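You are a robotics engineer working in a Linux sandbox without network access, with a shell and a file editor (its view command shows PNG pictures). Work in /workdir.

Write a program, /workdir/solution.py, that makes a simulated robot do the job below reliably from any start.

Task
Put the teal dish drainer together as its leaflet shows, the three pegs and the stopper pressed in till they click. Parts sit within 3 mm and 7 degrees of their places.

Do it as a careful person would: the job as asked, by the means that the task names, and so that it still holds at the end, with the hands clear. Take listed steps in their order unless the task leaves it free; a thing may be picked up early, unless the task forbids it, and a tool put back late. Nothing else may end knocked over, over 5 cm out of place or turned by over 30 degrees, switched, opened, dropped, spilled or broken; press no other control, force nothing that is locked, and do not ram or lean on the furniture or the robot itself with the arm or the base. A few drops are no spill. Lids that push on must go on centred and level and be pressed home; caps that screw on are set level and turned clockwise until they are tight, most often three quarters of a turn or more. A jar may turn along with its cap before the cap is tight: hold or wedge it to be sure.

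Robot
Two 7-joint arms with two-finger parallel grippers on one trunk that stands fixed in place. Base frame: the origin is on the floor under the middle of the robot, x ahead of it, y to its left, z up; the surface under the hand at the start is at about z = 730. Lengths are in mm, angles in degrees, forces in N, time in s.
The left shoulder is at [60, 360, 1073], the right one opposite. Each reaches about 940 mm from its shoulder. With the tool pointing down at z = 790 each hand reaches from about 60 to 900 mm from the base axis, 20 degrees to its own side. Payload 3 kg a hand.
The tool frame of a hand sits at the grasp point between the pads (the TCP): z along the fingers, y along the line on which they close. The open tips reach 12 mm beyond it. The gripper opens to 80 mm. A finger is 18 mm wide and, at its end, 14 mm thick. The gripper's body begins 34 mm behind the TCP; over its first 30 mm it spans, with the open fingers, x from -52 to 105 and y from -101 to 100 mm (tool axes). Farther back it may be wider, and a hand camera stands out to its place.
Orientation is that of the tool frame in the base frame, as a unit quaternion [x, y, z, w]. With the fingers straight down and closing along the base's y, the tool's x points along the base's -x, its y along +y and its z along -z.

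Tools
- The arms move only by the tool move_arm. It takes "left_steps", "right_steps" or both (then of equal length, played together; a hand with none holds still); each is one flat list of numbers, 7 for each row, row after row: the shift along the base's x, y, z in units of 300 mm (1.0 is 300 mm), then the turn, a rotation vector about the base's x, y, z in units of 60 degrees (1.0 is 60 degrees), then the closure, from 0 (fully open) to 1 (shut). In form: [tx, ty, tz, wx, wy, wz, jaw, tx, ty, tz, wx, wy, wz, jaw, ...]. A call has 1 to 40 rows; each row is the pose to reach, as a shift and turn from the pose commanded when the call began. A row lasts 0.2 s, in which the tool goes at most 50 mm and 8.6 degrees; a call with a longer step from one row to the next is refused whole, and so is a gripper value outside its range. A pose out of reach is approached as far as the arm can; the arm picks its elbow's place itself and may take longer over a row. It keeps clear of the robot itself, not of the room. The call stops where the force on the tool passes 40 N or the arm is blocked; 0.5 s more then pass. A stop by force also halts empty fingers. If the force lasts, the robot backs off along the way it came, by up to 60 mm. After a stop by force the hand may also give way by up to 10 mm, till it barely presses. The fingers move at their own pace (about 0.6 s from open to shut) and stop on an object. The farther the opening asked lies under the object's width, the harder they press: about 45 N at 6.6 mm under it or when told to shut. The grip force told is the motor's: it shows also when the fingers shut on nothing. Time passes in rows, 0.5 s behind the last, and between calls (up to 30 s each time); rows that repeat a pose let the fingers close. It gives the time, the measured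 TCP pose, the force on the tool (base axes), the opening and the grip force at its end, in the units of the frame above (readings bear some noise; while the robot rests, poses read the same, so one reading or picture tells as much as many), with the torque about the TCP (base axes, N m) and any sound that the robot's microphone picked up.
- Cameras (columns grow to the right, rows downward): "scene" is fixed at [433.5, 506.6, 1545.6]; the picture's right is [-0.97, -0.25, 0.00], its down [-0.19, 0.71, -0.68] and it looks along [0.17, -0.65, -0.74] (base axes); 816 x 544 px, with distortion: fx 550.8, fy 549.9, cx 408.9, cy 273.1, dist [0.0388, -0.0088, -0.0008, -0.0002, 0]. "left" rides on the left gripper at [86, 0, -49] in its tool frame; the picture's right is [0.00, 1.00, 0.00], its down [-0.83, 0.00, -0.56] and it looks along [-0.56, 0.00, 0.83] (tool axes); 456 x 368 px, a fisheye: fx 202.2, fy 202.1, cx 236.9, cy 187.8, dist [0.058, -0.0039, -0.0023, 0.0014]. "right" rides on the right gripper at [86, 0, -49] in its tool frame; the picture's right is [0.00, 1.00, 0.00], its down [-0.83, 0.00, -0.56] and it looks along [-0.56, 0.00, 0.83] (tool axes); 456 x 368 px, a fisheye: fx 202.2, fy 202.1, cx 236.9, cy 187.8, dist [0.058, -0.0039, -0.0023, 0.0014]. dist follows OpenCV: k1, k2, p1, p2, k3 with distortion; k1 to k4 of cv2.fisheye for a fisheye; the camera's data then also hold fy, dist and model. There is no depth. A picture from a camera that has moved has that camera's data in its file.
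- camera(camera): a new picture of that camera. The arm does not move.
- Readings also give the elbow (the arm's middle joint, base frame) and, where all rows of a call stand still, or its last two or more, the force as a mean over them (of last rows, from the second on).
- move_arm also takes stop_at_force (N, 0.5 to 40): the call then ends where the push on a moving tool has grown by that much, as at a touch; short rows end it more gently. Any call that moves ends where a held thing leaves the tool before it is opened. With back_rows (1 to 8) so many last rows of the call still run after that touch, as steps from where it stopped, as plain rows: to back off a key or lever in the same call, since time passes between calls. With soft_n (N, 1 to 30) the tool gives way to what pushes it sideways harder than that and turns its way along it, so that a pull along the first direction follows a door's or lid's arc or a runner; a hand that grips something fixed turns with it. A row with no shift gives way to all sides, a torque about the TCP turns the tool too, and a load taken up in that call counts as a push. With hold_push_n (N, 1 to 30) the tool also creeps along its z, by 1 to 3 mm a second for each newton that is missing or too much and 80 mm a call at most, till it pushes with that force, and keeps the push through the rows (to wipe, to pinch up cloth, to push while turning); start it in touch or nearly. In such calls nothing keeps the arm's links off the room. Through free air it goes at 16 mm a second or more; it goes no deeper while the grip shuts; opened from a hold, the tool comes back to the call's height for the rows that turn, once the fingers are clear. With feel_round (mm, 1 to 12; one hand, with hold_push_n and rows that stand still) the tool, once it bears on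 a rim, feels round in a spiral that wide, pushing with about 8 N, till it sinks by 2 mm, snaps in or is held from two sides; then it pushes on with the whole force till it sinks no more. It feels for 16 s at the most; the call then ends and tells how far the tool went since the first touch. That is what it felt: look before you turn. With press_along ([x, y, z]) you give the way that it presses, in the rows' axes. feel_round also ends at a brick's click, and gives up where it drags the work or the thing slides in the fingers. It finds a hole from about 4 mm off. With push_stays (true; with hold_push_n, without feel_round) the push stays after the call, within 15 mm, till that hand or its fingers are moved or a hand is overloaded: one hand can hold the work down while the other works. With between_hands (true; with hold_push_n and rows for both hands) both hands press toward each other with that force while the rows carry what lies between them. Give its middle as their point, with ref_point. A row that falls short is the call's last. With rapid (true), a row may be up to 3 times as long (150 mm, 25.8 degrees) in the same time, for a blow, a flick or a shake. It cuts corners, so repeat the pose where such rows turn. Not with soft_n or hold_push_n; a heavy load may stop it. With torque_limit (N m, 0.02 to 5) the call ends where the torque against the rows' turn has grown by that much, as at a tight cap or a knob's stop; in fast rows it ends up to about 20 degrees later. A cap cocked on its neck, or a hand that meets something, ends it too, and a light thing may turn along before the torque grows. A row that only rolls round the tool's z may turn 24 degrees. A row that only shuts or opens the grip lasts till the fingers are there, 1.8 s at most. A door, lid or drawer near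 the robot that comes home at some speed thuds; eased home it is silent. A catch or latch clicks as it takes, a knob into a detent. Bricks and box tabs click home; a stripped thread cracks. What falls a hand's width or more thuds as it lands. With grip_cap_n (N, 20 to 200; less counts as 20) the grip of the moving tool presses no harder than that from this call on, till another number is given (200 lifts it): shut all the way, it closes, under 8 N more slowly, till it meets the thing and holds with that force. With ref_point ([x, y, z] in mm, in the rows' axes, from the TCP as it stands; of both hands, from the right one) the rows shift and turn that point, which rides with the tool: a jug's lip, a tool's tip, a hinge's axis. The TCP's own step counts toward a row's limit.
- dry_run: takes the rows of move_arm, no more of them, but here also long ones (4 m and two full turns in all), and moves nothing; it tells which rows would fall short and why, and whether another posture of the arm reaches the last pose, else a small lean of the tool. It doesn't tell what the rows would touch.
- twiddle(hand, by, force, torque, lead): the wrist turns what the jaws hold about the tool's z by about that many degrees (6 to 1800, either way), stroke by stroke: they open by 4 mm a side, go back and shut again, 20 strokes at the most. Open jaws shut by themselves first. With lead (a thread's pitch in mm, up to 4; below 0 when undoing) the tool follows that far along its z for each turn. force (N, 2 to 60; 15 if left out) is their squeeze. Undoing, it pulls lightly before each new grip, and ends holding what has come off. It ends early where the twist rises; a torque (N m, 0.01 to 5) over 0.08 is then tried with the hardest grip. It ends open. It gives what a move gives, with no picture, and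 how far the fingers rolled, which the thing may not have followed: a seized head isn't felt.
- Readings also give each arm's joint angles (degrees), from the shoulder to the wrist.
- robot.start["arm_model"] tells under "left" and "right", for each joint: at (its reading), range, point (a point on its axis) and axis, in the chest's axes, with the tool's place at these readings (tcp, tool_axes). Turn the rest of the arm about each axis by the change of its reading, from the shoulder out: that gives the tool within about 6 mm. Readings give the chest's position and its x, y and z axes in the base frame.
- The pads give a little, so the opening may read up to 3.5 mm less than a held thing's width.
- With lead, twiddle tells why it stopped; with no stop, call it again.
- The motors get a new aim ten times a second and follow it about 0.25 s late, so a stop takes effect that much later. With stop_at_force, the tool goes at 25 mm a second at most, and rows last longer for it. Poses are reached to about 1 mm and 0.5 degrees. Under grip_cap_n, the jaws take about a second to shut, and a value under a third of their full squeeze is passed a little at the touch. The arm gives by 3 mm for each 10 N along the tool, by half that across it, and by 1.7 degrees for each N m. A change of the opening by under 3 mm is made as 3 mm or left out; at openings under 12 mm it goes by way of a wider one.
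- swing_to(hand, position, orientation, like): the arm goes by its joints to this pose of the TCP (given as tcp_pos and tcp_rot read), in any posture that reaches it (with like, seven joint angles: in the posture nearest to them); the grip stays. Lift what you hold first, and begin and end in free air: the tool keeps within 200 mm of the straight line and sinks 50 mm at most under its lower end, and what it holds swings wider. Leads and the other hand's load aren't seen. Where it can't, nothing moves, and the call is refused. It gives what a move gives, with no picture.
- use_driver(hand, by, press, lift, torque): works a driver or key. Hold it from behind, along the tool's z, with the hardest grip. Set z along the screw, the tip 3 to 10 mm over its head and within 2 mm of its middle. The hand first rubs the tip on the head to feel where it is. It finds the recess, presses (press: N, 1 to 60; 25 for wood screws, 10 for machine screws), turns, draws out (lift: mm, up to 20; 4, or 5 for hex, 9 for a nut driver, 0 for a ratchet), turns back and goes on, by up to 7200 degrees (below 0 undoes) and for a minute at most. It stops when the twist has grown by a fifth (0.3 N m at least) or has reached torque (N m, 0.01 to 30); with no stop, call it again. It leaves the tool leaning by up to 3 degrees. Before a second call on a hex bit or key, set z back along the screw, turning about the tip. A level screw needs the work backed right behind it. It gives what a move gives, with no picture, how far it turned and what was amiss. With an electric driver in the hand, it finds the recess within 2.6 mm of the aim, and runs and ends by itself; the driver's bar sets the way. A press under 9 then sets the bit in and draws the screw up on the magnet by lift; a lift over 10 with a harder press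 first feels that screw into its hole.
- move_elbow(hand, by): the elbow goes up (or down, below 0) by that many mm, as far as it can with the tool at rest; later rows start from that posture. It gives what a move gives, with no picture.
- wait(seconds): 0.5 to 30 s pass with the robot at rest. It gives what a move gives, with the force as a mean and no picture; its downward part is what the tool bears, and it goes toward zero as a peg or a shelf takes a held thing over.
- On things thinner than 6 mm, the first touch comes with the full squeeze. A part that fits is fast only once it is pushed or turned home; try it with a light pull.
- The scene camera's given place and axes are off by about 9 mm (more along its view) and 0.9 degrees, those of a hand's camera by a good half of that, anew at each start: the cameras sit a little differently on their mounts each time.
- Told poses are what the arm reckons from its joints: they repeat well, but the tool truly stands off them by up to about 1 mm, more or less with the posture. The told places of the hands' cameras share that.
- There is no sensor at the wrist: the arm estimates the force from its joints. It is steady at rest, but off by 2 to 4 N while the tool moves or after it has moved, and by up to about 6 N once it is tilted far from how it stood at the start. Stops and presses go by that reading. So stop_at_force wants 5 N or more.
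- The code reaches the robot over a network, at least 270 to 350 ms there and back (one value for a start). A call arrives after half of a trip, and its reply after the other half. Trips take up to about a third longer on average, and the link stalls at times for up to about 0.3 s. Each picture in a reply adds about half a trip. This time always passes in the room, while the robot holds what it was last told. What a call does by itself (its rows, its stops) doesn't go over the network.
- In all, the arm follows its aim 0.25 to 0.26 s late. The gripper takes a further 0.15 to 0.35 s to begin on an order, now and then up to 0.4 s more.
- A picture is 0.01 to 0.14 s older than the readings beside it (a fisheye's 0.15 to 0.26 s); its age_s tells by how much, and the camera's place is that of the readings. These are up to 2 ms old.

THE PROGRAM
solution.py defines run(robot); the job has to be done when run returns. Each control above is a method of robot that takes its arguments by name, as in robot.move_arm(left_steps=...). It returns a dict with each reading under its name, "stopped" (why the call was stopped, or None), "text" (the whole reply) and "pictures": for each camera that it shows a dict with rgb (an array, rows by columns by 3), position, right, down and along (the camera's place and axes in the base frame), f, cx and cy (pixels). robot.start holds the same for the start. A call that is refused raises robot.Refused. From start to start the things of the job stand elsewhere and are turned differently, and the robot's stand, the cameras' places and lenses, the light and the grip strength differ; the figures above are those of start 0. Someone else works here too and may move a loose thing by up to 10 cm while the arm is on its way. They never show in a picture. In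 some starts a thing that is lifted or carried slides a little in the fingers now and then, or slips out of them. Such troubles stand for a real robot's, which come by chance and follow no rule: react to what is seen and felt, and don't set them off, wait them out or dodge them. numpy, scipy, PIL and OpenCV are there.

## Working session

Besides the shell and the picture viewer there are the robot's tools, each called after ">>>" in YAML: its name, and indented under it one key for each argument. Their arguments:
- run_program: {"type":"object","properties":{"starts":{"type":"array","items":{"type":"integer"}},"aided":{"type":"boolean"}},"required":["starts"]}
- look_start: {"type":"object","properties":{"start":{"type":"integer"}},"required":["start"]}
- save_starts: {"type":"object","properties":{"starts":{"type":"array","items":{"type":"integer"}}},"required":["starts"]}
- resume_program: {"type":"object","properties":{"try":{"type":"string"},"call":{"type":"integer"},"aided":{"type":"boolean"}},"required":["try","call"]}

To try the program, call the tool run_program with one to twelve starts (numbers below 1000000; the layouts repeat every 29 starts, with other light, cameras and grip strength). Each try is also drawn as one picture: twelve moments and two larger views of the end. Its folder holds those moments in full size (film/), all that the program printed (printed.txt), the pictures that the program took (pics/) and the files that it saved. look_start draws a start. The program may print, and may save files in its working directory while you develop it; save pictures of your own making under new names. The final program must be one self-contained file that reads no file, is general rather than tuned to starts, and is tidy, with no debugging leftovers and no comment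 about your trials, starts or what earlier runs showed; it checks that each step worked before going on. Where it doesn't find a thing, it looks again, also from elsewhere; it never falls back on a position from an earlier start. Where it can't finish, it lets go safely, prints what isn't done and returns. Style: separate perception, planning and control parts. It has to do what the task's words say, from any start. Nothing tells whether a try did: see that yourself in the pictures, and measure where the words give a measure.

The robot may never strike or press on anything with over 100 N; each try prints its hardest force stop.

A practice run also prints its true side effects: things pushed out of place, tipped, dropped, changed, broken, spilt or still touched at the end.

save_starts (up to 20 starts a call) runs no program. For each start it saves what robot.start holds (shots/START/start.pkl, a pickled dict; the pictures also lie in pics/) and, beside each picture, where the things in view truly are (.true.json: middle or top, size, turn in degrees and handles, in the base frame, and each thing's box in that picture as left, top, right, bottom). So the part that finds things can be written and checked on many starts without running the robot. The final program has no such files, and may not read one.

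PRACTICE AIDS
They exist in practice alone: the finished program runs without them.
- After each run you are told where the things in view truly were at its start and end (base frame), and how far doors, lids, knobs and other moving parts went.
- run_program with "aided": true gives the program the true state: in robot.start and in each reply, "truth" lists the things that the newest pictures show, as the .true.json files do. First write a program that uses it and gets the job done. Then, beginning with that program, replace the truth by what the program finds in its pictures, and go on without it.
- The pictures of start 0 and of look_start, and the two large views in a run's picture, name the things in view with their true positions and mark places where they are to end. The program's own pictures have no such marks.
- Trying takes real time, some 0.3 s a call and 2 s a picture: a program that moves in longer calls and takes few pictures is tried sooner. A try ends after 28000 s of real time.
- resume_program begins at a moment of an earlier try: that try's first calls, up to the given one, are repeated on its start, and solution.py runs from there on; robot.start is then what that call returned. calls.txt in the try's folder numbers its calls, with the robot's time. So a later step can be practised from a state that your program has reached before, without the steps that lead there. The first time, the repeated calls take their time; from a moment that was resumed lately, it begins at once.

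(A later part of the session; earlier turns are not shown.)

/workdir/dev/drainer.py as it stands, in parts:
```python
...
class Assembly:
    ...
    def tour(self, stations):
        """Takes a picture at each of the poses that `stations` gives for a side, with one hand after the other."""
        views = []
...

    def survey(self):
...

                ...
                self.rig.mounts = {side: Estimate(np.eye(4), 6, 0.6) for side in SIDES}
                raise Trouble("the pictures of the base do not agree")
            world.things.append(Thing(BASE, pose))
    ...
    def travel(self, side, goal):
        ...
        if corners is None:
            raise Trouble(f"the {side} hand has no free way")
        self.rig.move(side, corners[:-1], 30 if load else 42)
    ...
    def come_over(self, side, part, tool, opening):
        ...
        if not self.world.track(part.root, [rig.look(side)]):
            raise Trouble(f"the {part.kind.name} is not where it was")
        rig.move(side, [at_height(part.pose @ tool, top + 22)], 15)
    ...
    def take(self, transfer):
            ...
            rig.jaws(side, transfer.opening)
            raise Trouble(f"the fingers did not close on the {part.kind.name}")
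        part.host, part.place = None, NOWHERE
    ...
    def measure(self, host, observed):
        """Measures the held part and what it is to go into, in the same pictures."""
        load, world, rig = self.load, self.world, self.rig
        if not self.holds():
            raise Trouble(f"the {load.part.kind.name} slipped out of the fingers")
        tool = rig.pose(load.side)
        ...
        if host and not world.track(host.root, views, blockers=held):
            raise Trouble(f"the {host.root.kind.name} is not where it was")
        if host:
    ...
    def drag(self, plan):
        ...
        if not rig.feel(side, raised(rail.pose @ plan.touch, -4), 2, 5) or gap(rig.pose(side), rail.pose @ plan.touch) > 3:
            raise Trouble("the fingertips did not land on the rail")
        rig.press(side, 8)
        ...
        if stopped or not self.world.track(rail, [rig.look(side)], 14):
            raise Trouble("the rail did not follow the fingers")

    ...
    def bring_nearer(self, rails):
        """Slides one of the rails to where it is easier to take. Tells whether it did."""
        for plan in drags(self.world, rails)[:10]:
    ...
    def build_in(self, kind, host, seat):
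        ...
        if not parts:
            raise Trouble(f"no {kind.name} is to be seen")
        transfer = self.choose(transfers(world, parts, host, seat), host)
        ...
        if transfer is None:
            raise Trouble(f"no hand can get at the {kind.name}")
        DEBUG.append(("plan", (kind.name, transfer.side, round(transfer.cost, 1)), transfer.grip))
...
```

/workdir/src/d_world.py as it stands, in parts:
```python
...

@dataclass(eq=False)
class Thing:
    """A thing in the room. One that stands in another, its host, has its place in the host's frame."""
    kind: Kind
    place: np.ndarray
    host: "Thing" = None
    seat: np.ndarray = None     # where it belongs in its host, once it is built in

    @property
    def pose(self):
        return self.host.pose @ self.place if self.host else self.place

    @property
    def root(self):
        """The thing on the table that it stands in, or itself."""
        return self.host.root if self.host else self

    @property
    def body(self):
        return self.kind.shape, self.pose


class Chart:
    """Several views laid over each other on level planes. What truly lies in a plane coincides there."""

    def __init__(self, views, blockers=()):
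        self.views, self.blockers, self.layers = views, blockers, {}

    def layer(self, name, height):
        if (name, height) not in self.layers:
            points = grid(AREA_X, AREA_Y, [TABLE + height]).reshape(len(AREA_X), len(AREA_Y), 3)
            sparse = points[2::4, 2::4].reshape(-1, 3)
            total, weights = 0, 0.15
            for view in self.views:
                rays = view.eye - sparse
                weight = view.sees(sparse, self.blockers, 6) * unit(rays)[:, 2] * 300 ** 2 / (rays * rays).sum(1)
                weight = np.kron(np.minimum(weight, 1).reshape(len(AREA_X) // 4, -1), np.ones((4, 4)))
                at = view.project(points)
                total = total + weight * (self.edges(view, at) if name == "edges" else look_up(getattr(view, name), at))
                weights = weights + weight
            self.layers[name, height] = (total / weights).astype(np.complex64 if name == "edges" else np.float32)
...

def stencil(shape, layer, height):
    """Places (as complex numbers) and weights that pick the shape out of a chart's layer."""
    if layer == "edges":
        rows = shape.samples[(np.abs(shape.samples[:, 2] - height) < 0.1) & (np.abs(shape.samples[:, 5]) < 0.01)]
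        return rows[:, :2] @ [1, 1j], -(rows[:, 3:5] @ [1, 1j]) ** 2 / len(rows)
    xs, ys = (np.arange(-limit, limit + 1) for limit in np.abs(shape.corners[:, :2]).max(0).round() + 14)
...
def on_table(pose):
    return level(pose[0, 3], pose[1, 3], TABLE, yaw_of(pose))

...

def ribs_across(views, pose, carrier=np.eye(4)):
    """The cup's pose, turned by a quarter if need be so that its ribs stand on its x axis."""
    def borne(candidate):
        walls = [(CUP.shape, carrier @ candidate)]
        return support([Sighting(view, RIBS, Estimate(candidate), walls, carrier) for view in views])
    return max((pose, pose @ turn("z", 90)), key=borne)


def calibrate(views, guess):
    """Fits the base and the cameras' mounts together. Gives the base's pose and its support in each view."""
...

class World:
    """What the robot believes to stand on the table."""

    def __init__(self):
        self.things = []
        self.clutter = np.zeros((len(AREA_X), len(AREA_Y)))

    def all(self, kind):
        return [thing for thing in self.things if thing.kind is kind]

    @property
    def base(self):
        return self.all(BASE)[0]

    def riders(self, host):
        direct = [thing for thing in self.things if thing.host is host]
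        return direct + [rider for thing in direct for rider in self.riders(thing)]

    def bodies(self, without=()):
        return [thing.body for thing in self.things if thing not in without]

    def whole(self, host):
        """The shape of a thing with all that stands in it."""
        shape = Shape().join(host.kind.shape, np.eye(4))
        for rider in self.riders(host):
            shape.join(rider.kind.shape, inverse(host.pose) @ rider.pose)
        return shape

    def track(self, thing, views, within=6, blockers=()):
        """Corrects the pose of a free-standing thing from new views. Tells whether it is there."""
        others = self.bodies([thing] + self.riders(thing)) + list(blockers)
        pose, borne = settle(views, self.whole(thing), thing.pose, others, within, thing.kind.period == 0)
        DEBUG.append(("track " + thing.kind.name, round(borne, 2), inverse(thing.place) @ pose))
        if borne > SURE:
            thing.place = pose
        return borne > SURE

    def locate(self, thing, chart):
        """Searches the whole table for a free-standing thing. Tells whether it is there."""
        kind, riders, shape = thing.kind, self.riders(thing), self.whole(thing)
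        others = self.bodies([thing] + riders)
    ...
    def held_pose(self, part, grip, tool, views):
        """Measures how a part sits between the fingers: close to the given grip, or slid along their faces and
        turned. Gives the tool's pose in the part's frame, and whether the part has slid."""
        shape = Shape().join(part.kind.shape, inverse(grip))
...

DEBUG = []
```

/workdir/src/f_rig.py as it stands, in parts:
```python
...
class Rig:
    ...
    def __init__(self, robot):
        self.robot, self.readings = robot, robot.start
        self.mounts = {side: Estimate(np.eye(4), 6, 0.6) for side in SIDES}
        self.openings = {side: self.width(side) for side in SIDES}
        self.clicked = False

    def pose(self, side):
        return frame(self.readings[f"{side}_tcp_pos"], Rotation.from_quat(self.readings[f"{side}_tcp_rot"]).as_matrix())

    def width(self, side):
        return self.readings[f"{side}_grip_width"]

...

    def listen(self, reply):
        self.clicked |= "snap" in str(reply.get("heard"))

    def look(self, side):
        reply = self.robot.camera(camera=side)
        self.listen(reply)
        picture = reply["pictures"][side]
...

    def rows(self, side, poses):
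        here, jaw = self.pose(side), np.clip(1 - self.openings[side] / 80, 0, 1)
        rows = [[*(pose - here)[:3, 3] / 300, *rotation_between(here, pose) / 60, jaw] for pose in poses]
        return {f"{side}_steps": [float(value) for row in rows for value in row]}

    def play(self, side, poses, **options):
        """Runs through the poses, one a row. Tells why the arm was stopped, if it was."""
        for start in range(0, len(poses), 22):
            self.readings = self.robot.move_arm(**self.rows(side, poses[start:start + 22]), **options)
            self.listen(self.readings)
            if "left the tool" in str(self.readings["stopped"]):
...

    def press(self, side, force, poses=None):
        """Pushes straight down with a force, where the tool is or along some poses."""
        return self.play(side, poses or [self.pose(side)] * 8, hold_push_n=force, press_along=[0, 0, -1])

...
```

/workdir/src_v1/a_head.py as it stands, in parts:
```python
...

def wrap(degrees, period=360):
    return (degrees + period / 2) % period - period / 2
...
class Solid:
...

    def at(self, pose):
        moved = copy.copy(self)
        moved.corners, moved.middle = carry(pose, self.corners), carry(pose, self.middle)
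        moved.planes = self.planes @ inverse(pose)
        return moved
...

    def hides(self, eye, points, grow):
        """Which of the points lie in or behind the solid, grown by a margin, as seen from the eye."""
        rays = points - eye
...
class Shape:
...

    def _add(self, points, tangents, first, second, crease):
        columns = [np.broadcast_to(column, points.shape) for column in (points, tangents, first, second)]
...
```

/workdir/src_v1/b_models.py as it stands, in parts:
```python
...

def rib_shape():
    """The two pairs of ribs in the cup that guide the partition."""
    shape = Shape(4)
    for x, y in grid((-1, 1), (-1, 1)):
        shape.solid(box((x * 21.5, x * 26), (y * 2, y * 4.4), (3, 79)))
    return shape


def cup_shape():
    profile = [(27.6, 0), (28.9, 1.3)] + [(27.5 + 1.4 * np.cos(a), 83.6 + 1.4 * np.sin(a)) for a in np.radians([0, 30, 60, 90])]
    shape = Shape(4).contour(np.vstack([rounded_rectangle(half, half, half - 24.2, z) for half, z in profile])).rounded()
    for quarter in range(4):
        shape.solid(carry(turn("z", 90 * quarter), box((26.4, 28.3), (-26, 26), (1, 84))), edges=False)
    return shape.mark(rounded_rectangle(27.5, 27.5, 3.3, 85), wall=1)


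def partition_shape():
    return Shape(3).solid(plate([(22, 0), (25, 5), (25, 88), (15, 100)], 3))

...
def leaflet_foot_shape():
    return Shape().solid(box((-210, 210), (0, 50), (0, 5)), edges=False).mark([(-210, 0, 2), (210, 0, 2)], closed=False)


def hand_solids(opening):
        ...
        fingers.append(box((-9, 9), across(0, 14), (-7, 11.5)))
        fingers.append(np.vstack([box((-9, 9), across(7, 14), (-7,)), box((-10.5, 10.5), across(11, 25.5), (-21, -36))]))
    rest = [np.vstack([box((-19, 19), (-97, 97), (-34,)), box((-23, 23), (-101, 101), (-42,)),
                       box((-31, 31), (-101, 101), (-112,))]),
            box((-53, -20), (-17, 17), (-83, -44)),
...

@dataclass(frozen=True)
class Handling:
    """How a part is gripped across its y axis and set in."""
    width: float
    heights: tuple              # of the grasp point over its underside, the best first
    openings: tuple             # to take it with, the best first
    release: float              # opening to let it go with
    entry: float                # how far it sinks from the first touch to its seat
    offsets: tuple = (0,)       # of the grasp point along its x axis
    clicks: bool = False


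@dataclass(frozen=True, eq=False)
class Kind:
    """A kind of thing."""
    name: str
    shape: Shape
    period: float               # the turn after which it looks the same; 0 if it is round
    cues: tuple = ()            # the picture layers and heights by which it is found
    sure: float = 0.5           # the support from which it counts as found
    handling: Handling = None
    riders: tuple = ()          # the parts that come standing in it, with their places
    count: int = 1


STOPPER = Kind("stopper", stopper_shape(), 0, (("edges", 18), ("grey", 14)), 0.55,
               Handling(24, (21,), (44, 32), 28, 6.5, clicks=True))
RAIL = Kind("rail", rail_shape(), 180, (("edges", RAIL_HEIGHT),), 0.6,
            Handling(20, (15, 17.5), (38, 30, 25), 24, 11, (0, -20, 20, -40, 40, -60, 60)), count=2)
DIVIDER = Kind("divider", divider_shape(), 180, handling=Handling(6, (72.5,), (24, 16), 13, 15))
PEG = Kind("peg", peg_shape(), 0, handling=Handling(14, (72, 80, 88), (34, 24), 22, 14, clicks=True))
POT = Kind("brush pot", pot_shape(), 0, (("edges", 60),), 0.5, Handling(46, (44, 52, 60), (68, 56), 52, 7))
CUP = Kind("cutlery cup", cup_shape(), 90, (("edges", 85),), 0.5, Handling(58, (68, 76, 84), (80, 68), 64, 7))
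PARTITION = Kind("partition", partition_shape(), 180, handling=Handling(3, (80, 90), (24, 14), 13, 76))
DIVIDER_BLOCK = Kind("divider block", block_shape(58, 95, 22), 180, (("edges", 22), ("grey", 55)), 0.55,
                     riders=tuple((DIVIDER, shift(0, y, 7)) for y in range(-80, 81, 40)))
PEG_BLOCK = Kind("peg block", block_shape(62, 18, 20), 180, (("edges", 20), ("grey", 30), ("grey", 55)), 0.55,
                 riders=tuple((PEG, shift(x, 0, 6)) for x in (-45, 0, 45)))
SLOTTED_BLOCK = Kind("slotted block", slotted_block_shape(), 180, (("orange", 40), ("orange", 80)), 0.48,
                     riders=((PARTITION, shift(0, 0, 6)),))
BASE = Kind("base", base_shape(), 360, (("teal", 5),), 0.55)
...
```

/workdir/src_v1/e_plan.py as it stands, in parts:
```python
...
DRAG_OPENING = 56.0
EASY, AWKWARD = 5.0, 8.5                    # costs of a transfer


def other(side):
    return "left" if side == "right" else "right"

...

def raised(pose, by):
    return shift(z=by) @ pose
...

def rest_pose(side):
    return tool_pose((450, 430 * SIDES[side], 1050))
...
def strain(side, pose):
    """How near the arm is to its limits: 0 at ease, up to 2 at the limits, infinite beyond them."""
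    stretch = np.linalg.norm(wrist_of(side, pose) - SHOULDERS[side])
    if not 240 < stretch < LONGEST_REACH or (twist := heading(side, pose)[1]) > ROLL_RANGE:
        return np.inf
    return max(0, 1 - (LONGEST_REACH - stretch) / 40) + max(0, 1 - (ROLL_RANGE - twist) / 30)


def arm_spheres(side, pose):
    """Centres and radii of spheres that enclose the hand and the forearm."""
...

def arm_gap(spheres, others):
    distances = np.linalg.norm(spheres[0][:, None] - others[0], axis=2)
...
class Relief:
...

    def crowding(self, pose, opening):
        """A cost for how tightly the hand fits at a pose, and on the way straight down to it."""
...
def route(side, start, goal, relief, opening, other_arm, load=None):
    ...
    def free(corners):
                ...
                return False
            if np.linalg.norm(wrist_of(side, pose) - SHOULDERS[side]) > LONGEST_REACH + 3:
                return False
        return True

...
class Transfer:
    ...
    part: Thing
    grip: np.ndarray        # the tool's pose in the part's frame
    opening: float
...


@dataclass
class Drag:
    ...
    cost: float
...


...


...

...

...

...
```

```bash
cd /workdir
cat > solution.py <<'E'
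import numpy as np
def run(robot):
    def go(tag,rows=None,jaw=1.0,**k):
        rows=rows or [(0,0,0)]*8
        try: o=robot.move_arm(right_steps=[float(v) for r in rows for v in (*np.array(r)/300,0,0,0,jaw)],**k)
        except robot.Refused as e: print(tag,'refused',e); return
        print(tag,o['right_tcp_pos'],o['right_wrist_force'],o.get('heard'),(o['stopped'] or '')[:80]); return np.array(o['right_wrist_force'])
    D=dict(press_along=[0,0,-1])
    go('p2',hold_push_n=2,**D)
    go('p15',hold_push_n=15,**D)
    go('p15soft',hold_push_n=15,soft_n=1,**D)
    go('p2',hold_push_n=2,**D)
    F=go('p18',hold_push_n=18,**D)
    F=go('p18comp',[(F[0]*.2,F[1]*.2,0)]*8,hold_push_n=18,**D)
    F=go('p24comp',[(F[0]*.2,F[1]*.2,0)]*8,hold_push_n=24,**D)
    F=go('p30comp',[(F[0]*.2,F[1]*.2,0)]*8,hold_push_n=30,**D)
    F=go('p30comp',[(F[0]*.2,F[1]*.2,0)]*8,hold_push_n=30,**D)
    go('more',[(0,0,-1),(0,0,-2),(0,0,-2)])
    go('p2',hold_push_n=2,**D)
    go('open',jaw=1-28/80)
    go('up',[(0,0,10),(0,0,20),(0,0,20)],jaw=1-28/80)
E
```

```text
(no output)
```

>>> resume_program:
  try: "019_start128"
  call: 63
  aided: true

```text
start 128: the program ran to its end; ended at 186 s after 13 calls; force stops 0; side effects: none; picture: runs/020_start128/film.png
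truly, at the start (base frame, mm): drainer base middle [616.0, 29.0, 740.0], turned 175.0 degrees; bamboo rail middle [678.0, -257.0, 739.0], turned 85.0 degrees; bamboo rail middle [826.0, 121.0, 739.0], turned -83.0 degrees; plate divider middle [571.0, 221.0, 778.0], turned -73.0 degrees; plate divider middle [609.0, 233.0, 778.0], turned -73.0 degrees; plate divider middle [647.0, 245.0, 778.0], turned -73.0 degrees; plate divider middle [685.0, 257.0, 778.0], turned -73.0 degrees; plate divider middle [723.0, 269.0, 778.0], turned -73.0 degrees; cutlery cup middle [489.0, -326.0, 772.0], turned -72.0 degrees; cup partition middle [753.0, -309.0, 786.0], turned -73.0 degrees; brush pot middle [401.0, -175.0, 760.0], turned -11.0 degrees; glass peg middle [821.0, -110.0, 783.0], turned -81.0 degrees; glass peg middle [828.0, -154.0, 783.0], turned -81.0 degrees; glass peg middle [835.0, -199.0, 783.0], turned -81.0 degrees; drain stopper middle [866.0, -298.0, 739.0], turned 1.0 degrees; divider block middle [647.0, 245.0, 741.0], turned -73.0 degrees
truly, at the end (base frame, mm): drainer base middle [616.0, 28.0, 740.0], turned 175.0 degrees; bamboo rail middle [678.0, -257.0, 739.0], turned 85.0 degrees; bamboo rail middle [826.0, 121.0, 739.0], turned -83.0 degrees; plate divider middle [571.0, 221.0, 778.0], turned -73.0 degrees; plate divider middle [609.0, 233.0, 778.0], turned -73.0 degrees; plate divider middle [647.0, 245.0, 778.0], turned -73.0 degrees; plate divider middle [685.0, 257.0, 778.0], turned -73.0 degrees; plate divider middle [723.0, 269.0, 778.0], turned -73.0 degrees; cutlery cup middle [489.0, -326.0, 772.0], turned -72.0 degrees; cup partition middle [753.0, -309.0, 786.0], turned -73.0 degrees; brush pot middle [401.0, -175.0, 760.0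], turned -11.0 degrees; glass peg middle [821.0, -110.0, 783.0], turned -81.0 degrees; glass peg middle [828.0, -154.0, 783.0], turned -81.0 degrees; glass peg middle [835.0, -199.0, 783.0], turned -81.0 degrees; drain stopper middle [510.0, 111.0, 747.0], turned 27.0 degrees; divider block middle [647.0, 245.0, 741.0], turned -73.0 degrees
p2 [511.5, 112.5, 758.7] [0.2, -0.8, 1.8] None 
p15 [512.2, 113.0, 758.2] [-2.3, -1.5, 14.5] None 
p15soft [512.1, 113.0, 758.2] [-0.9, -0.8, 15.9] None 
p2 [511.4, 112.3, 758.5] [2.1, -0.4, 3.5] None 
p18 [511.7, 112.8, 758.4] [-1.3, -3.4, 17.5] None 
p18comp [511.8, 112.8, 758.4] [-0.8, -1.7, 18.7] None 
p24comp [511.9, 112.9, 758.5] [-1.8, -2.9, 22.8] None 
p30comp [511.9, 112.8, 758.5] [-2.2, -1.7, 29.7] None 
p30comp [511.9, 112.8, 758.5] [-0.7, -1.1, 31.1] None 
more [511.9, 112.8, 758.5] [-1.7, -2.1, 35.0] None 
p2 [510.4, 111.2, 758.7] [3.8, 1.7, 2.4] None 
open [510.4, 111.3, 758.8] [1.3, -1.4, -0.8] None 
up [508.7, 109.5, 776.7] [0.7, -0.6, -2.3] None
```

```bash
cd /workdir && cat > solution.py <<'E'
import sys; sys.path.insert(0,'/workdir/dev')
from drainer import *
def run(robot):
    rig=Rig(robot); s='right'; rig.openings[s]=0
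    def say(t): r=rig.readings; print(t,r['right_tcp_pos'],r['right_wrist_force'],r.get('heard'),(r['stopped'] or '')[:50])
    rig.press(s,2); say('ease'); rig.jaws(s,28); say('open')
    p=rig.pose(s); rig.move(s,[raised(p,30)],12)
    top=tool_pose((511.5,112.3,730+6.5+18+12),45)
    rig.openings[s]=0; rig.move(s,[raised(top,20)]); rig.move(s,[raised(top,8)],6); say('over')
    rig.feel(s,raised(top,-4),1.6,6); say('touch')
    for f in (10,20,26,30,30):
        rig.play(s,[rig.pose(s)]*8,hold_push_n=f,press_along=[0,0,-1],soft_n=2); say(f)
        if rig.clicked: break
    rig.press(s,2); say('ease'); rig.move(s,[raised(top,30)],10); say('up')
E
```

```text
(no output)
```

>>> resume_program:
  try: "019_start128"
  call: 63
  aided: true

```text
start 128: the program ran to its end; ended at 178 s after 10 calls; force stops 0; side effects: none; picture: runs/021_start128/film.png
truly, at the start (base frame, mm): drainer base middle [616.0, 29.0, 740.0], turned 175.0 degrees; bamboo rail middle [678.0, -257.0, 739.0], turned 85.0 degrees; bamboo rail middle [826.0, 121.0, 739.0], turned -83.0 degrees; plate divider middle [571.0, 221.0, 778.0], turned -73.0 degrees; plate divider middle [609.0, 233.0, 778.0], turned -73.0 degrees; plate divider middle [647.0, 245.0, 778.0], turned -73.0 degrees; plate divider middle [685.0, 257.0, 778.0], turned -73.0 degrees; plate divider middle [723.0, 269.0, 778.0], turned -73.0 degrees; cutlery cup middle [489.0, -326.0, 772.0], turned -72.0 degrees; cup partition middle [753.0, -309.0, 786.0], turned -73.0 degrees; brush pot middle [401.0, -175.0, 760.0], turned -11.0 degrees; glass peg middle [821.0, -110.0, 783.0], turned -81.0 degrees; glass peg middle [828.0, -154.0, 783.0], turned -81.0 degrees; glass peg middle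 [835.0, -199.0, 783.0], turned -81.0 degrees; drain stopper middle [866.0, -298.0, 739.0], turned 1.0 degrees; divider block middle [647.0, 245.0, 741.0], turned -73.0 degrees
truly, at the end (base frame, mm): drainer base middle [616.0, 29.0, 740.0], turned 175.0 degrees; bamboo rail middle [678.0, -257.0, 739.0], turned 85.0 degrees; bamboo rail middle [826.0, 121.0, 739.0], turned -83.0 degrees; plate divider middle [571.0, 221.0, 778.0], turned -73.0 degrees; plate divider middle [609.0, 233.0, 778.0], turned -73.0 degrees; plate divider middle [647.0, 245.0, 778.0], turned -73.0 degrees; plate divider middle [685.0, 257.0, 778.0], turned -73.0 degrees; plate divider middle [723.0, 269.0, 778.0], turned -73.0 degrees; cutlery cup middle [489.0, -326.0, 772.0], turned -72.0 degrees; cup partition middle [753.0, -309.0, 786.0], turned -73.0 degrees; brush pot middle [401.0, -175.0, 760.0], turned -11.0 degrees; glass peg middle [821.0, -110.0, 783.0], turned -81.0 degrees; glass peg middle [828.0, -154.0, 783.0], turned -81.0 degrees; glass peg middle [835.0, -199.0, 783.0], turned -81.0 degrees; drain stopper middle [511.0, 112.0, 746.0], turned 27.0 degrees; divider block middle [647.0, 245.0, 741.0], turned -73.0 degrees
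ease [511.5, 112.5, 758.7] [0.2, -0.9, 2.1] None 
open [511.5, 112.6, 757.4] [0.0, -0.3, -1.5] None 
over [511.5, 112.4, 774.7] [-0.6, -0.1, -0.4] None 
touch [512.0, 113.1, 769.4] [0.3, -0.4, -1.1] None stopped in row 8 (right hand): the force on the to
10 [511.9, 113.1, 769.2] [-0.1, -1.0, 11.0] None 
20 [511.8, 113.0, 768.2] [-1.0, -2.9, 20.4] snap 
ease [509.9, 110.9, 768.1] [1.1, -0.1, 4.4] None 
up [511.6, 111.7, 795.0] [-0.2, 0.6, 0.2] None
```

```bash
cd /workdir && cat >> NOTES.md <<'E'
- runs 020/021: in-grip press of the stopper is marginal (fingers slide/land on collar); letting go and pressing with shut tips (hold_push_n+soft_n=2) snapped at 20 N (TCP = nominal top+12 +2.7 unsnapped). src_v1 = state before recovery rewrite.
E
python3 - <<'E'
def sub(f,a,b):
    t=open(f).read(); assert t.count(a)==1,(f,a,t.count(a)); open(f,'w').write(t.replace(a,b))
def cut(f,a,b,new):
    t=open(f).read(); i=t.index(a); j=t.index(b,i) if b else len(t); open(f,'w').write(t[:i]+new+t[j:])
A='src/a_head.py'
sub(A,'''    def hides(self, eye, points, grow):
        hidden = np.zeros''','''    def touches(self, points, margin):
        return any((points @ solid.planes[:, :3].T + solid.planes[:, 3]).max(1).min() < margin for solid in self.solids)

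    def hides(self, eye, points, grow):
        hidden = np.zeros''')
sub(A,'''    def _add(''','''    def at(self, pose):
        return Shape().join(self, pose)

    def _add(''')
sub(A,'''def wrap(''','''def level_under(pose, z):
    return level(pose[0, 3], pose[1, 3], z, yaw_of(pose))


def raised(pose, by):
    return shift(z=by) @ pose


def at_height(pose, z):
    return raised(pose, z - pose[2, 3])


def wrap(''')

B='src/b_models.py'
cut(B,'def rib_shape','def partition_shape','''def rib_shape():
    """The two pairs of ribs in the cup that guide the partition."""
    shape = Shape(4)
    for x, y in grid((-1, 1), (-1, 1)):
        shape.solid(box((x * 21.5, x * 26), (y * 2, y * 4.4), (3, 79)))
    return shape


def cup_shape():
    lip = [(27.5 + 1.4 * np.cos(a), 83.6 + 1.4 * np.sin(a)) for a in np.radians([0, 30, 60, 90])]
    rings = [rounded_rectangle(half, half, half - 24.2, z) for half, z in [(27.6, 0), (28.9, 1.3)] + lip]
    shape = Shape(4).contour(np.vstack(rings)).rounded()
    for quarter in range(4):
        shape.solid(carry(turn("z", 90 * quarter), box((26.7, 28.3), (-26, 26), (1, 84))), edges=False)
    return shape.mark(rounded_rectangle(26.2, 26.2, 3.5, 84.8), spacing=2)


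''')
sub(B,'''    return Shape().solid(box((-210, 210), (0, 50), (0, 5)), edges=False).mark([(-210, 0, 2), (210, 0, 2)], closed=False)
''','''    strip = Shape().solid(box((-210, 210), (0, 50), (0, 2.2)), edges=False)
    return strip.mark([(-210, 0, 2), (210, 0, 2)], closed=False)
''')
sub(B,'''        fingers.append(np.vstack([box((-9, 9), across(7, 14), (-7,)), box((-10.5, 10.5), across(11, 25.5), (-21, -36))]))
''','''        fingers.append(np.vstack([box((-9, 9), across(7, 14), (-7,)),
                                  box((-10.5, 10.5), across(11, 25.5), (-21, -36))]))
''')
cut(B,'@dataclass(frozen=True)\nclass Handling','DIVIDER_BLOCK =','''@dataclass(frozen=True)
class Handling:
    """How a part is gripped across its y axis and set in."""
    width: float
    heights: tuple              # of the grasp point over its underside, the best first
    openings: tuple             # to take it with, the best first
    release: float              # opening to let it go with
    entry: float                # how far it sinks from the first touch to its seat
    pinches: tuple              # where else to take it if it has fallen over: (point, closing axis, width)
    offsets: tuple = (0,)       # of the grasp point along its x axis
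    clicks: bool = False


@dataclass(frozen=True, eq=False)
class Kind:
    """A kind of thing."""
    name: str
    shape: Shape
    period: float               # the turn after which it looks the same; 0 if it is round
    cues: tuple = ()            # the picture layers and heights by which it is found on the table
    sure: float = 0.5           # the support from which it counts as found
    handling: Handling = None
    tint: str = None            # the picture layer in which it stands out
    riders: tuple = ()          # the parts that come standing in it, with their places
    count: int = 1

    @property
    def height(self):
        return self.shape.corners[:, 2].max()


def across_x(x, z, width):
    return tuple(((side * x, 0, z), (1, 0, 0), width) for side in ((-1, 1) if x else (1,)))


STOPPER = Kind("stopper", stopper_shape(), 0, (("edges", 17), ("grey", 14)), 0.58,
               Handling(24, (21,), (44, 32), 28, 6.5, across_x(0, 10, 24), clicks=True), "grey")
RAIL = Kind("rail", rail_shape(), 180, (("edges", RAIL_HEIGHT),), 0.6,
            Handling(20, (15, 17.5), (38, 30, 25), 24, 11, tuple(((x, 0, 9), (0, 0, 1), 18) for x in (-65, 65)),
                     (0, -20, 20, -40, 40, -60, 60)), count=2)
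DIVIDER = Kind("divider", divider_shape(), 180, tint="grey",
               handling=Handling(6, (72.5,), (24, 16), 13, 15, across_x(40, 3.5, 6)))
PEG = Kind("peg", peg_shape(), 0, tint="grey",
           handling=Handling(14, (72, 80, 88), (34, 24), 22, 14, across_x(0, 25, 14), clicks=True))
POT = Kind("brush pot", pot_shape(), 0, (("edges", 60),), 0.5,
           Handling(46, (44, 52, 60), (68, 56), 52, 7, across_x(0, 12, 46)))
CUP = Kind("cutlery cup", cup_shape(), 90, (("edges", 84.5),), 0.5,
           Handling(58, (68, 76, 84), (80, 68), 64, 7, across_x(0, 16, 58)))
PARTITION = Kind("partition", partition_shape(), 180, tint="orange",
                 handling=Handling(3, (80, 90), (24, 14), 13, 76, across_x(0, 22, 50)))
''')
sub(B,'''(("orange", 40), ("orange", 80)), 0.48''','''(("edges", 26), ("orange", 40), ("orange", 80)), 0.48''')

D='src/d_world.py'
cut(D,'@dataclass(eq=False)\nclass Thing','class Chart','''@dataclass(eq=False)
class Thing:
    """A thing in the room. One that stands in another, its host, has its place in the host's frame."""
    kind: Kind
    place: np.ndarray
    host: "Thing" = None
    home: tuple = None          # the block that it came in, and its place there
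    seat: np.ndarray = None     # its seat in its host, once it is built in
    clicked: bool = False

    @property
    def pose(self):
        return self.host.pose @ self.place if self.host else self.place

    @property
    def root(self):
        """The free-standing thing that it stands in, or itself."""
        return self.host.root if self.host else self

    @property
    def body(self):
        return self.kind.shape, self.pose

    @property
    def top(self):
        return carry(self.pose, self.kind.shape.corners)[:, 2].max()

    @property
    def missing(self):
        return self.root.place is NOWHERE

    @property
    def stray(self):
        """Whether it is a part that stands neither in something nor as it should on the table."""
        at_rest = self.home is None and gap(self.place, on_table(self.place)) < 2 and tilt_of(self.place) < 5
        return self.host is None and not self.missing and not at_rest

    def lose(self):
        self.host, self.place, self.seat = None, NOWHERE, None


''')
sub(D,'''        rows = shape.samples[(np.abs(shape.samples[:, 2] - height) < 0.1) & (np.abs(shape.samples[:, 5]) < 0.01)]
''','''        rows = from_above(shape)
        rows = rows[np.abs(rows[:, 2] - height) < 3]
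''')
sub(D,'''def stencil(''','''def from_above(shape):
    """The more or less level edge samples that show from above."""
    samples = shape.shown(2000 * UP)
    return samples[np.abs(samples[:, 5]) < 0.5]


def stencil(''')
sub(D,'    return level(pose[0, 3], pose[1, 3], TABLE, yaw_of(pose))','    return level_under(pose, TABLE)')
sub(D,'''def ribs_across(''','''def tumble(views, kind, pose, blockers=(), within=6, degrees=14):
    """Fits a part that may be shifted and turned any way from the given pose. Gives its pose and its support."""
    middle = shift(z=kind.height / 2)
    turns = degrees * np.array([1, 1, kind.period > 0])
    place = Estimate(pose @ middle, 3 * within, 3 * turns)
    sightings = [Sighting(view, kind.shape.at(inverse(middle)), place, blockers, hand_margin=0.7) for view in views]
    scatter = np.random.default_rng(0).normal(0, 0.5, (3000, 6)) * np.append([within] * 3, np.radians(turns))
    for share in (1, 0.4):
        search(sightings, np.vstack([np.zeros(6), share * scatter]))
    borne = fit(sightings, (3, 2, 1.5, 1.5))
    return place.pose @ inverse(middle), borne


def best_views(views, shape, pose, blockers, count=7):
    """The views that show most of a shape, and show it largest."""
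    def worth(view):
        return len(Sighting(view, shape, Estimate(pose), blockers).points) / np.linalg.norm(view.eye - pose[:3, 3])
    return sorted(views, key=worth, reverse=True)[:count]


def resting(shape, degrees):
    """How a shape, tipped about its x axis, rests on a level surface."""
    corners = carry(turn("x", degrees), shape.corners)
    return shift(0, -(corners[:, 1].min() + corners[:, 1].max()) / 2, -corners[:, 2].min()) @ turn("x", degrees)


def sits(kind, place, seat):
    """Whether a part's place is close enough to a seat."""
    off = inverse(seat) @ place
    turned = abs(wrap(yaw_of(off), 180)) if kind.period else 0
    return np.hypot(*off[:2, 3]) < 2.6 and off[2, 3] < 4 and tilt_of(off) < 5 and turned < 5


def ribs_across(''')
sub(D,'''def ribs_across(views, pose, carrier=np.eye(4)):
    """The cup's pose, turned by a quarter if need be so that its ribs stand on its x axis."""
    def borne(candidate):
        walls = [(CUP.shape, carrier @ candidate)]
        return support([Sighting(view, RIBS, Estimate(candidate), walls, carrier) for view in views])
''','''def ribs_across(views, pose):
    """The cup's pose, turned by a quarter if need be so that its ribs stand on its x axis."""
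    def borne(candidate):
        return support([Sighting(view, RIBS, Estimate(candidate), [(CUP.shape, candidate)]) for view in views])
''')
cut(D,'class World','DEBUG = []','''class World:
    """What the robot believes to stand on the table."""

    def __init__(self):
        self.things = []
        self.clutter = np.zeros((len(AREA_X), len(AREA_Y)))

    def stock(self, base_pose):
        """Enters the base, and the things that the kit comes with, so far without places."""
        self.things.append(Thing(BASE, base_pose))
        for kind in LOOSE_KINDS:
            for _ in range(kind.count):
                thing = Thing(kind, NOWHERE)
                self.things += [thing] + [Thing(part, place, thing, (thing, place)) for part, place in kind.riders]

    def all(self, kind):
        return [thing for thing in self.things if thing.kind is kind]

    def riders(self, host):
        direct = [thing for thing in self.things if thing.host is host]
        return direct + [rider for thing in direct for rider in self.riders(thing)]

    def bodies(self, without=()):
        return [thing.body for thing in self.things if thing not in without and not thing.missing]

    def besides(self, host):
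        return self.bodies([host] + self.riders(host))

    def whole(self, host, origin):
        """The shape of a thing with all that stands in it, in the frame `origin`."""
        shape = Shape()
        for thing in [host] + self.riders(host):
            shape.join(thing.kind.shape, inverse(origin) @ thing.pose)
        return shape

    def open_steps(self):
        """What is still to be built in, in the leaflet's order: the kind of part, its host and its seat."""
        steps = []
        for kind, host_kind, seats in STEPS:
            host = self.all(host_kind)[0]
            free = [seat for seat in seats if not any(part.seat is seat for part in self.all(kind))]
            if kind is DIVIDER:
                free.sort(key=lambda seat: -(host.pose @ seat)[1, 3])
            steps += [(kind, host, seat) for seat in free]
        return steps

    # ---- From a survey of the whole table

    def update(self, views):
        """Finds out anew where everything is."""
        chart = Chart(views)
        for thing in [thing for thing in self.things if thing.host is None and thing.kind is not LEAFLET]:
            if not self.locate(thing, chart) and thing.kind.handling:
                thing.lose()
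        if not self.all(LEAFLET):
            self.locate_leaflet(chart)
        for part in [thing for thing in self.things if thing.host and not thing.missing]:
            if not self.confirm(part, best_views(views, *part.body, self.bodies([part]))):
                for thing in self.riders(part) + [part]:
                    thing.lose()
        for part in self.things:
            if part.kind.handling and part.place is NOWHERE:
                self.find(part, views)
        self.measure_clutter(views)

    def locate(self, thing, chart):
        """Searches for a thing that stands upright on the table. Tells whether it is there."""
        kind, others = thing.kind, self.besides(thing)
        if not kind.cues:
            return False
        shape = self.whole(thing, thing.place)
        cues = [cue for cue in kind.cues if cue[0] == "edges" or cue[1] < shape.corners[:, 2].max()]
        guesses = chart.guesses(shape, cues, (0, 360 if len(self.riders(thing)) > 1 else kind.period), 5)
        if kind is BASE:
            guesses = [guesses[0], guesses[0] @ turn("z", 180)]
        if not thing.missing:
            guesses.append(on_table(thing.place))
        found = [settle(chart.views, shape, guess, others, 5, kind.period == 0) for guess in guesses]
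        pose, borne = max(found, key=lambda pair: pair[1] * all(gap(pair[0], at) > 18 for _, at in others))
        DEBUG.append((kind.name, [round(b, 2) for _, b in found], pose))
        if borne > kind.sure:
            thing.place = ribs_across(chart.views, pose) if kind is CUP else pose
        return borne > kind.sure

    def locate_leaflet(self, chart):
        """Finds the leaflet by the strip along its foot. If it isn't found, it counts as clutter."""
        guesses = chart.guesses(leaflet_foot_shape(), LEAFLET.cues, (-125, -55), 3)
        found = [settle(chart.views, LEAFLET.shape, guess, self.bodies(), 8) for guess in guesses]
        pose, borne = max(found, key=lambda pair: pair[1])
        DEBUG.append(("leaflet", [round(b, 2) for _, b in found], pose))
        if borne > LEAFLET.sure:
            self.things.append(Thing(LEAFLET, pose))

    def confirm(self, part, views):
        """Tells whether a part stands in its host as it is believed to."""
        place = Estimate(part.place, 1.5, (1.5, 1.5, 2 if part.kind.period else 0))
        others = self.bodies([part])
        borne = fit([Sighting(view, part.kind.shape, place, others, part.host.pose) for view in views])
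        DEBUG.append(("placed", f"{borne:.2f} {part.kind.name[:3]}", inverse(part.place) @ place.pose))
        return borne > SURE and sits(part.kind, place.pose, part.place)

    def find(self, part, views):
        """Searches for a lost part: in its block or a seat, or lying on the table or on the kit."""
        kind, others = part.kind, self.bodies()
        chart, found = Chart(views, others), []
        places = [host.pose @ raised(seat, by) for other, host, seat in self.open_steps() if other is kind
                  for by in (0, min(kind.handling.entry, 10))]
        for pose in places + [block.pose @ place for block, place in filter(None, [part.home])]:
            found.append((pose, support([Sighting(view, kind.shape, Estimate(pose), others) for view in views]) + 0.2))
        for degrees, floor in itertools.product((0, 90, 180), (0, FLOOR, 16, 25)):
            rest = raised(resting(kind.shape, degrees), floor)
            shape, round_thing = kind.shape.at(rest), kind.period == 0 and degrees != 90
            height = np.percentile(from_above(shape)[:, 2], 60, method="nearest").round(1)
            cues = [("edges", height)] + [(kind.tint, height - 1)] * bool(kind.tint)
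            for guess in chart.guesses(shape, cues, (0, 0 if round_thing else 360), 2):
                pose, borne = settle(best_views(views, shape, guess, others, 5), shape, guess, others, 5, round_thing)
                found.append((pose @ rest, borne))
        found = sorted(found, key=lambda pair: -pair[1])[:6]
        found = [tumble(best_views(views, kind.shape, pose, others), kind, pose, others) for pose, _ in found]
        pose, borne = max(found, key=lambda pair: pair[1])
        DEBUG.append(("NOTE find " + kind.name, [round(b, 2) for _, b in found], pose))
        if borne > kind.sure:
            part.place = ribs_across(views, pose) if kind is CUP and tilt_of(pose) < 30 else pose

    def measure_clutter(self, views):
        """How high things may stand that are no part of the kit: up to where some view sees past them."""
        known = np.zeros(self.clutter.shape, np.uint8)
        for shape, pose in self.bodies():
            cells = (carry(pose, shape.corners)[:, 1::-1] - [AREA_Y[0], AREA_X[0]]) / CELL
            cv2.fillConvexPoly(known, cv2.convexHull(cells.round().astype(np.int32)), 1)
        unknown = ndimage.distance_transform_edt(1 - known) * CELL > 14
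        chart, standing = Chart(views, self.bodies()), unknown
        self.clutter[:] = 0
        for height, top in itertools.pairwise((3, 14, 28, 44, 62, 85, 115, 150, 270)):
            filled = ndimage.binary_opening(chart.layer("foreign", height) > 0.5)
            standing = ndimage.binary_dilation(standing, iterations=2) & filled & unknown
            self.clutter[standing] = top

    # ---- From a close look

    def track(self, thing, views, within=6, blockers=()):
        """Corrects the pose of a free-standing thing from new views. Tells whether it is there."""
        ground, round_thing = on_table(thing.place), thing.kind.period == 0 and tilt_of(thing.place) < 10
        shape, others = self.whole(thing, ground), self.besides(thing) + list(blockers)
        pose, borne = settle(views, shape, ground, others, within, round_thing)
        DEBUG.append(("track " + thing.kind.name, round(borne, 2), inverse(ground) @ pose))
        if borne > SURE:
            thing.place = pose @ inverse(ground) @ thing.place
        return borne > SURE

    def register(self, host, views, blockers):
        """Fits a host closely to the first view, and the other views to the host."""
        root, others = host.root, self.bodies([host.root]) + list(blockers)
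        place = Estimate(root.pose, (2, 2, 0.6), (0.12, 0.12, 1))
        for view in views[1:]:
            view.slack = Estimate(np.eye(4), 1.0, 0.15)
        fit([Sighting(view, root.kind.shape, place, others) for view in views], (2, 1.5))
        for view in views[1:]:
            view.slack.fix()
        root.place = on_table(place.pose)
        if host is not root:
            inner = Estimate(level_under(host.place, host.seat[2, 3]), (1.5, 1.5, 0), (0, 0, 2))
            others = self.bodies([host]) + list(blockers)
            fit([Sighting(view, host.kind.shape, inner, others, place.pose) for view in views])
            host.place = inner.pose

    def held_pose(self, part, grip, tool, views):
        """Measures how a part sits between the fingers: close to the given grip, or slid along their faces and
        turned. Gives the tool's pose in the part's frame, and whether the part has slid."""
        shape, others = part.kind.shape.at(inverse(grip)), self.bodies()
        firm, slid = Estimate(np.eye(4), (0.7, 0.3, 0.3), 0.5), Estimate(np.eye(4), (10, 0.3, 12), (0.5, 8, 0.5))
        sightings = [[Sighting(view, shape, place, others, tool, 0.7) for view in views] for place in (firm, slid)]
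        search(sightings[1], changes(x=(12, 7), z=(27, 15), ry=(12, 7)))
        firm_support, slid_support = (fit(some, (4, 3, 2, 1.5)) for some in sightings)
        DEBUG.append(("dheld", round(firm_support, 2), firm.pose))
        DEBUG.append(("dheld", round(slid_support, 2), slid.pose))
        if slid_support > max(firm_support + 0.1, 0.4):
            return grip @ inverse(slid.pose), True
        return grip @ inverse(firm.pose) if firm_support > 0.3 else grip, False


''')

P='src/e_plan.py'
cut(P,'def raised(','def rest_pose','')
cut(P,'def arm_spheres','def arm_gap','''def forearm_spheres(side, pose):
    """Centres and radii of spheres that enclose the wrist, the lobe on its inner side, and the forearm."""
    wrist, shoulder = wrist_of(side, pose), SHOULDERS[side]
    length, line = np.linalg.norm(wrist - shoulder), unit(wrist - shoulder)
    along = min(UPPER_ARM, (length ** 2 + UPPER_ARM ** 2 - FOREARM ** 2) / (2 * length))
    elbow = shoulder + along * line + np.sqrt(UPPER_ARM ** 2 - along ** 2) * unit(UP - line[2] * line)
    lobe = wrist + 80 * SIDES[side] * unit(np.cross(pose[:3, 2], line))
    centres = np.vstack([lobe, lobe + 90 * unit(elbow - wrist), np.linspace(wrist, elbow, 5)])
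    return centres, np.array([60, 50, 65, 65, 70, 75, 75])


def arm_spheres(side, pose):
    """Centres and radii of spheres that enclose the hand and the forearm."""
    hand = np.array([(0, -30, -15, 38), (0, 30, -15, 38), (95, 0, -65, 32), (-35, 0, -63, 28), (0, -50, -137, 58),
                     (0, 50, -137, 58), (0, 0, -TOOL_LENGTH, 75)] + [(0, y, -73, 48) for y in (-70, -25, 25, 70)])
    centres, radii = forearm_spheres(side, pose)
    return np.vstack([carry(pose, hand[:, :3]), centres]), np.append(hand[:, 3], radii)


''')
sub(P,'''    def crowding(''','''    def spares_forearm(self, side, pose):
        centres, radii = forearm_spheres(side, pose)
        return self.room((centres[:, None] + radii[:, None, None] * BOWL).reshape(-1, 3), 8) == MARGINS[-1]

    def crowding(''')
sub(P,'''EASY, AWKWARD = 5.0, 8.5                    # costs of a transfer
''','''EASY, AWKWARD = 5.0, 8.5                    # costs of a transfer
BOWL = np.vstack([-UP, ring(0.4, -0.92, count=6), ring(0.75, -0.66, count=12), ring(0.97, -0.25, count=14)])
MEETING = np.array([520.0, 0.0, 1000.0])    # where one hand passes a part to the other
APPROACH = 70.0
''')
sub(P,'''            if np.linalg.norm(wrist_of(side, pose) - SHOULDERS[side]) > LONGEST_REACH + 3:
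                return False
''','''            stretch = np.linalg.norm(wrist_of(side, pose) - SHOULDERS[side])
            if stretch > LONGEST_REACH + 3 or not relief.spares_forearm(side, pose):
                return False
''')
sub(P,'''            if np.isfinite(cost):
                cost += strain(side, raised(pose, 70)) + self.relief.crowding(pose, opening)
''','''            if np.isfinite(cost):
                cost += strain(side, raised(pose, 70)) + self.relief.crowding(pose, opening)
            if np.isfinite(cost) and not self.relief.spares_forearm(side, pose):
                cost = np.inf
''')
sub(P,'''    grip: np.ndarray        # the tool's pose in the part's frame
    opening: float
    goal: np.ndarray        # the part's place in its new host: the seat, or the seat turned round
''','''    grip: np.ndarray        # the tool's pose in the part's frame
    opening: float
    goal: np.ndarray        # the part's place in its new host: the seat, or the seat turned round


@dataclass
class Rescue:
    """One way to pick up a fallen part, and to pass it to the other hand for a transfer."""
    side: str
    grip: np.ndarray
    opening: float
    width: float
    meeting: np.ndarray     # the part's pose while it is passed
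    transfer: Transfer
''')
sub(P,'''            yield 0.5 * rank + abs(lean) / 12 + abs(offset) / 25, tool_pose((offset, 0, height), spin, lean)
''','''            dip = 12 * (np.cos(np.radians(lean)) - 1) + 9 * abs(np.sin(np.radians(lean)))
            yield 0.5 * rank + abs(lean) / 12 + abs(offset) / 25, tool_pose((offset, 0, height + dip), spin, lean)
''')
sub(P,'''def slide(start''','''def pinchings(judge, part):
    """The feasible ways to pinch a fallen part from above: cost, side, grip, opening and width."""
    for (point, axis, width), way, side in itertools.product(part.kind.handling.pinches, (-1, 1), SIDES):
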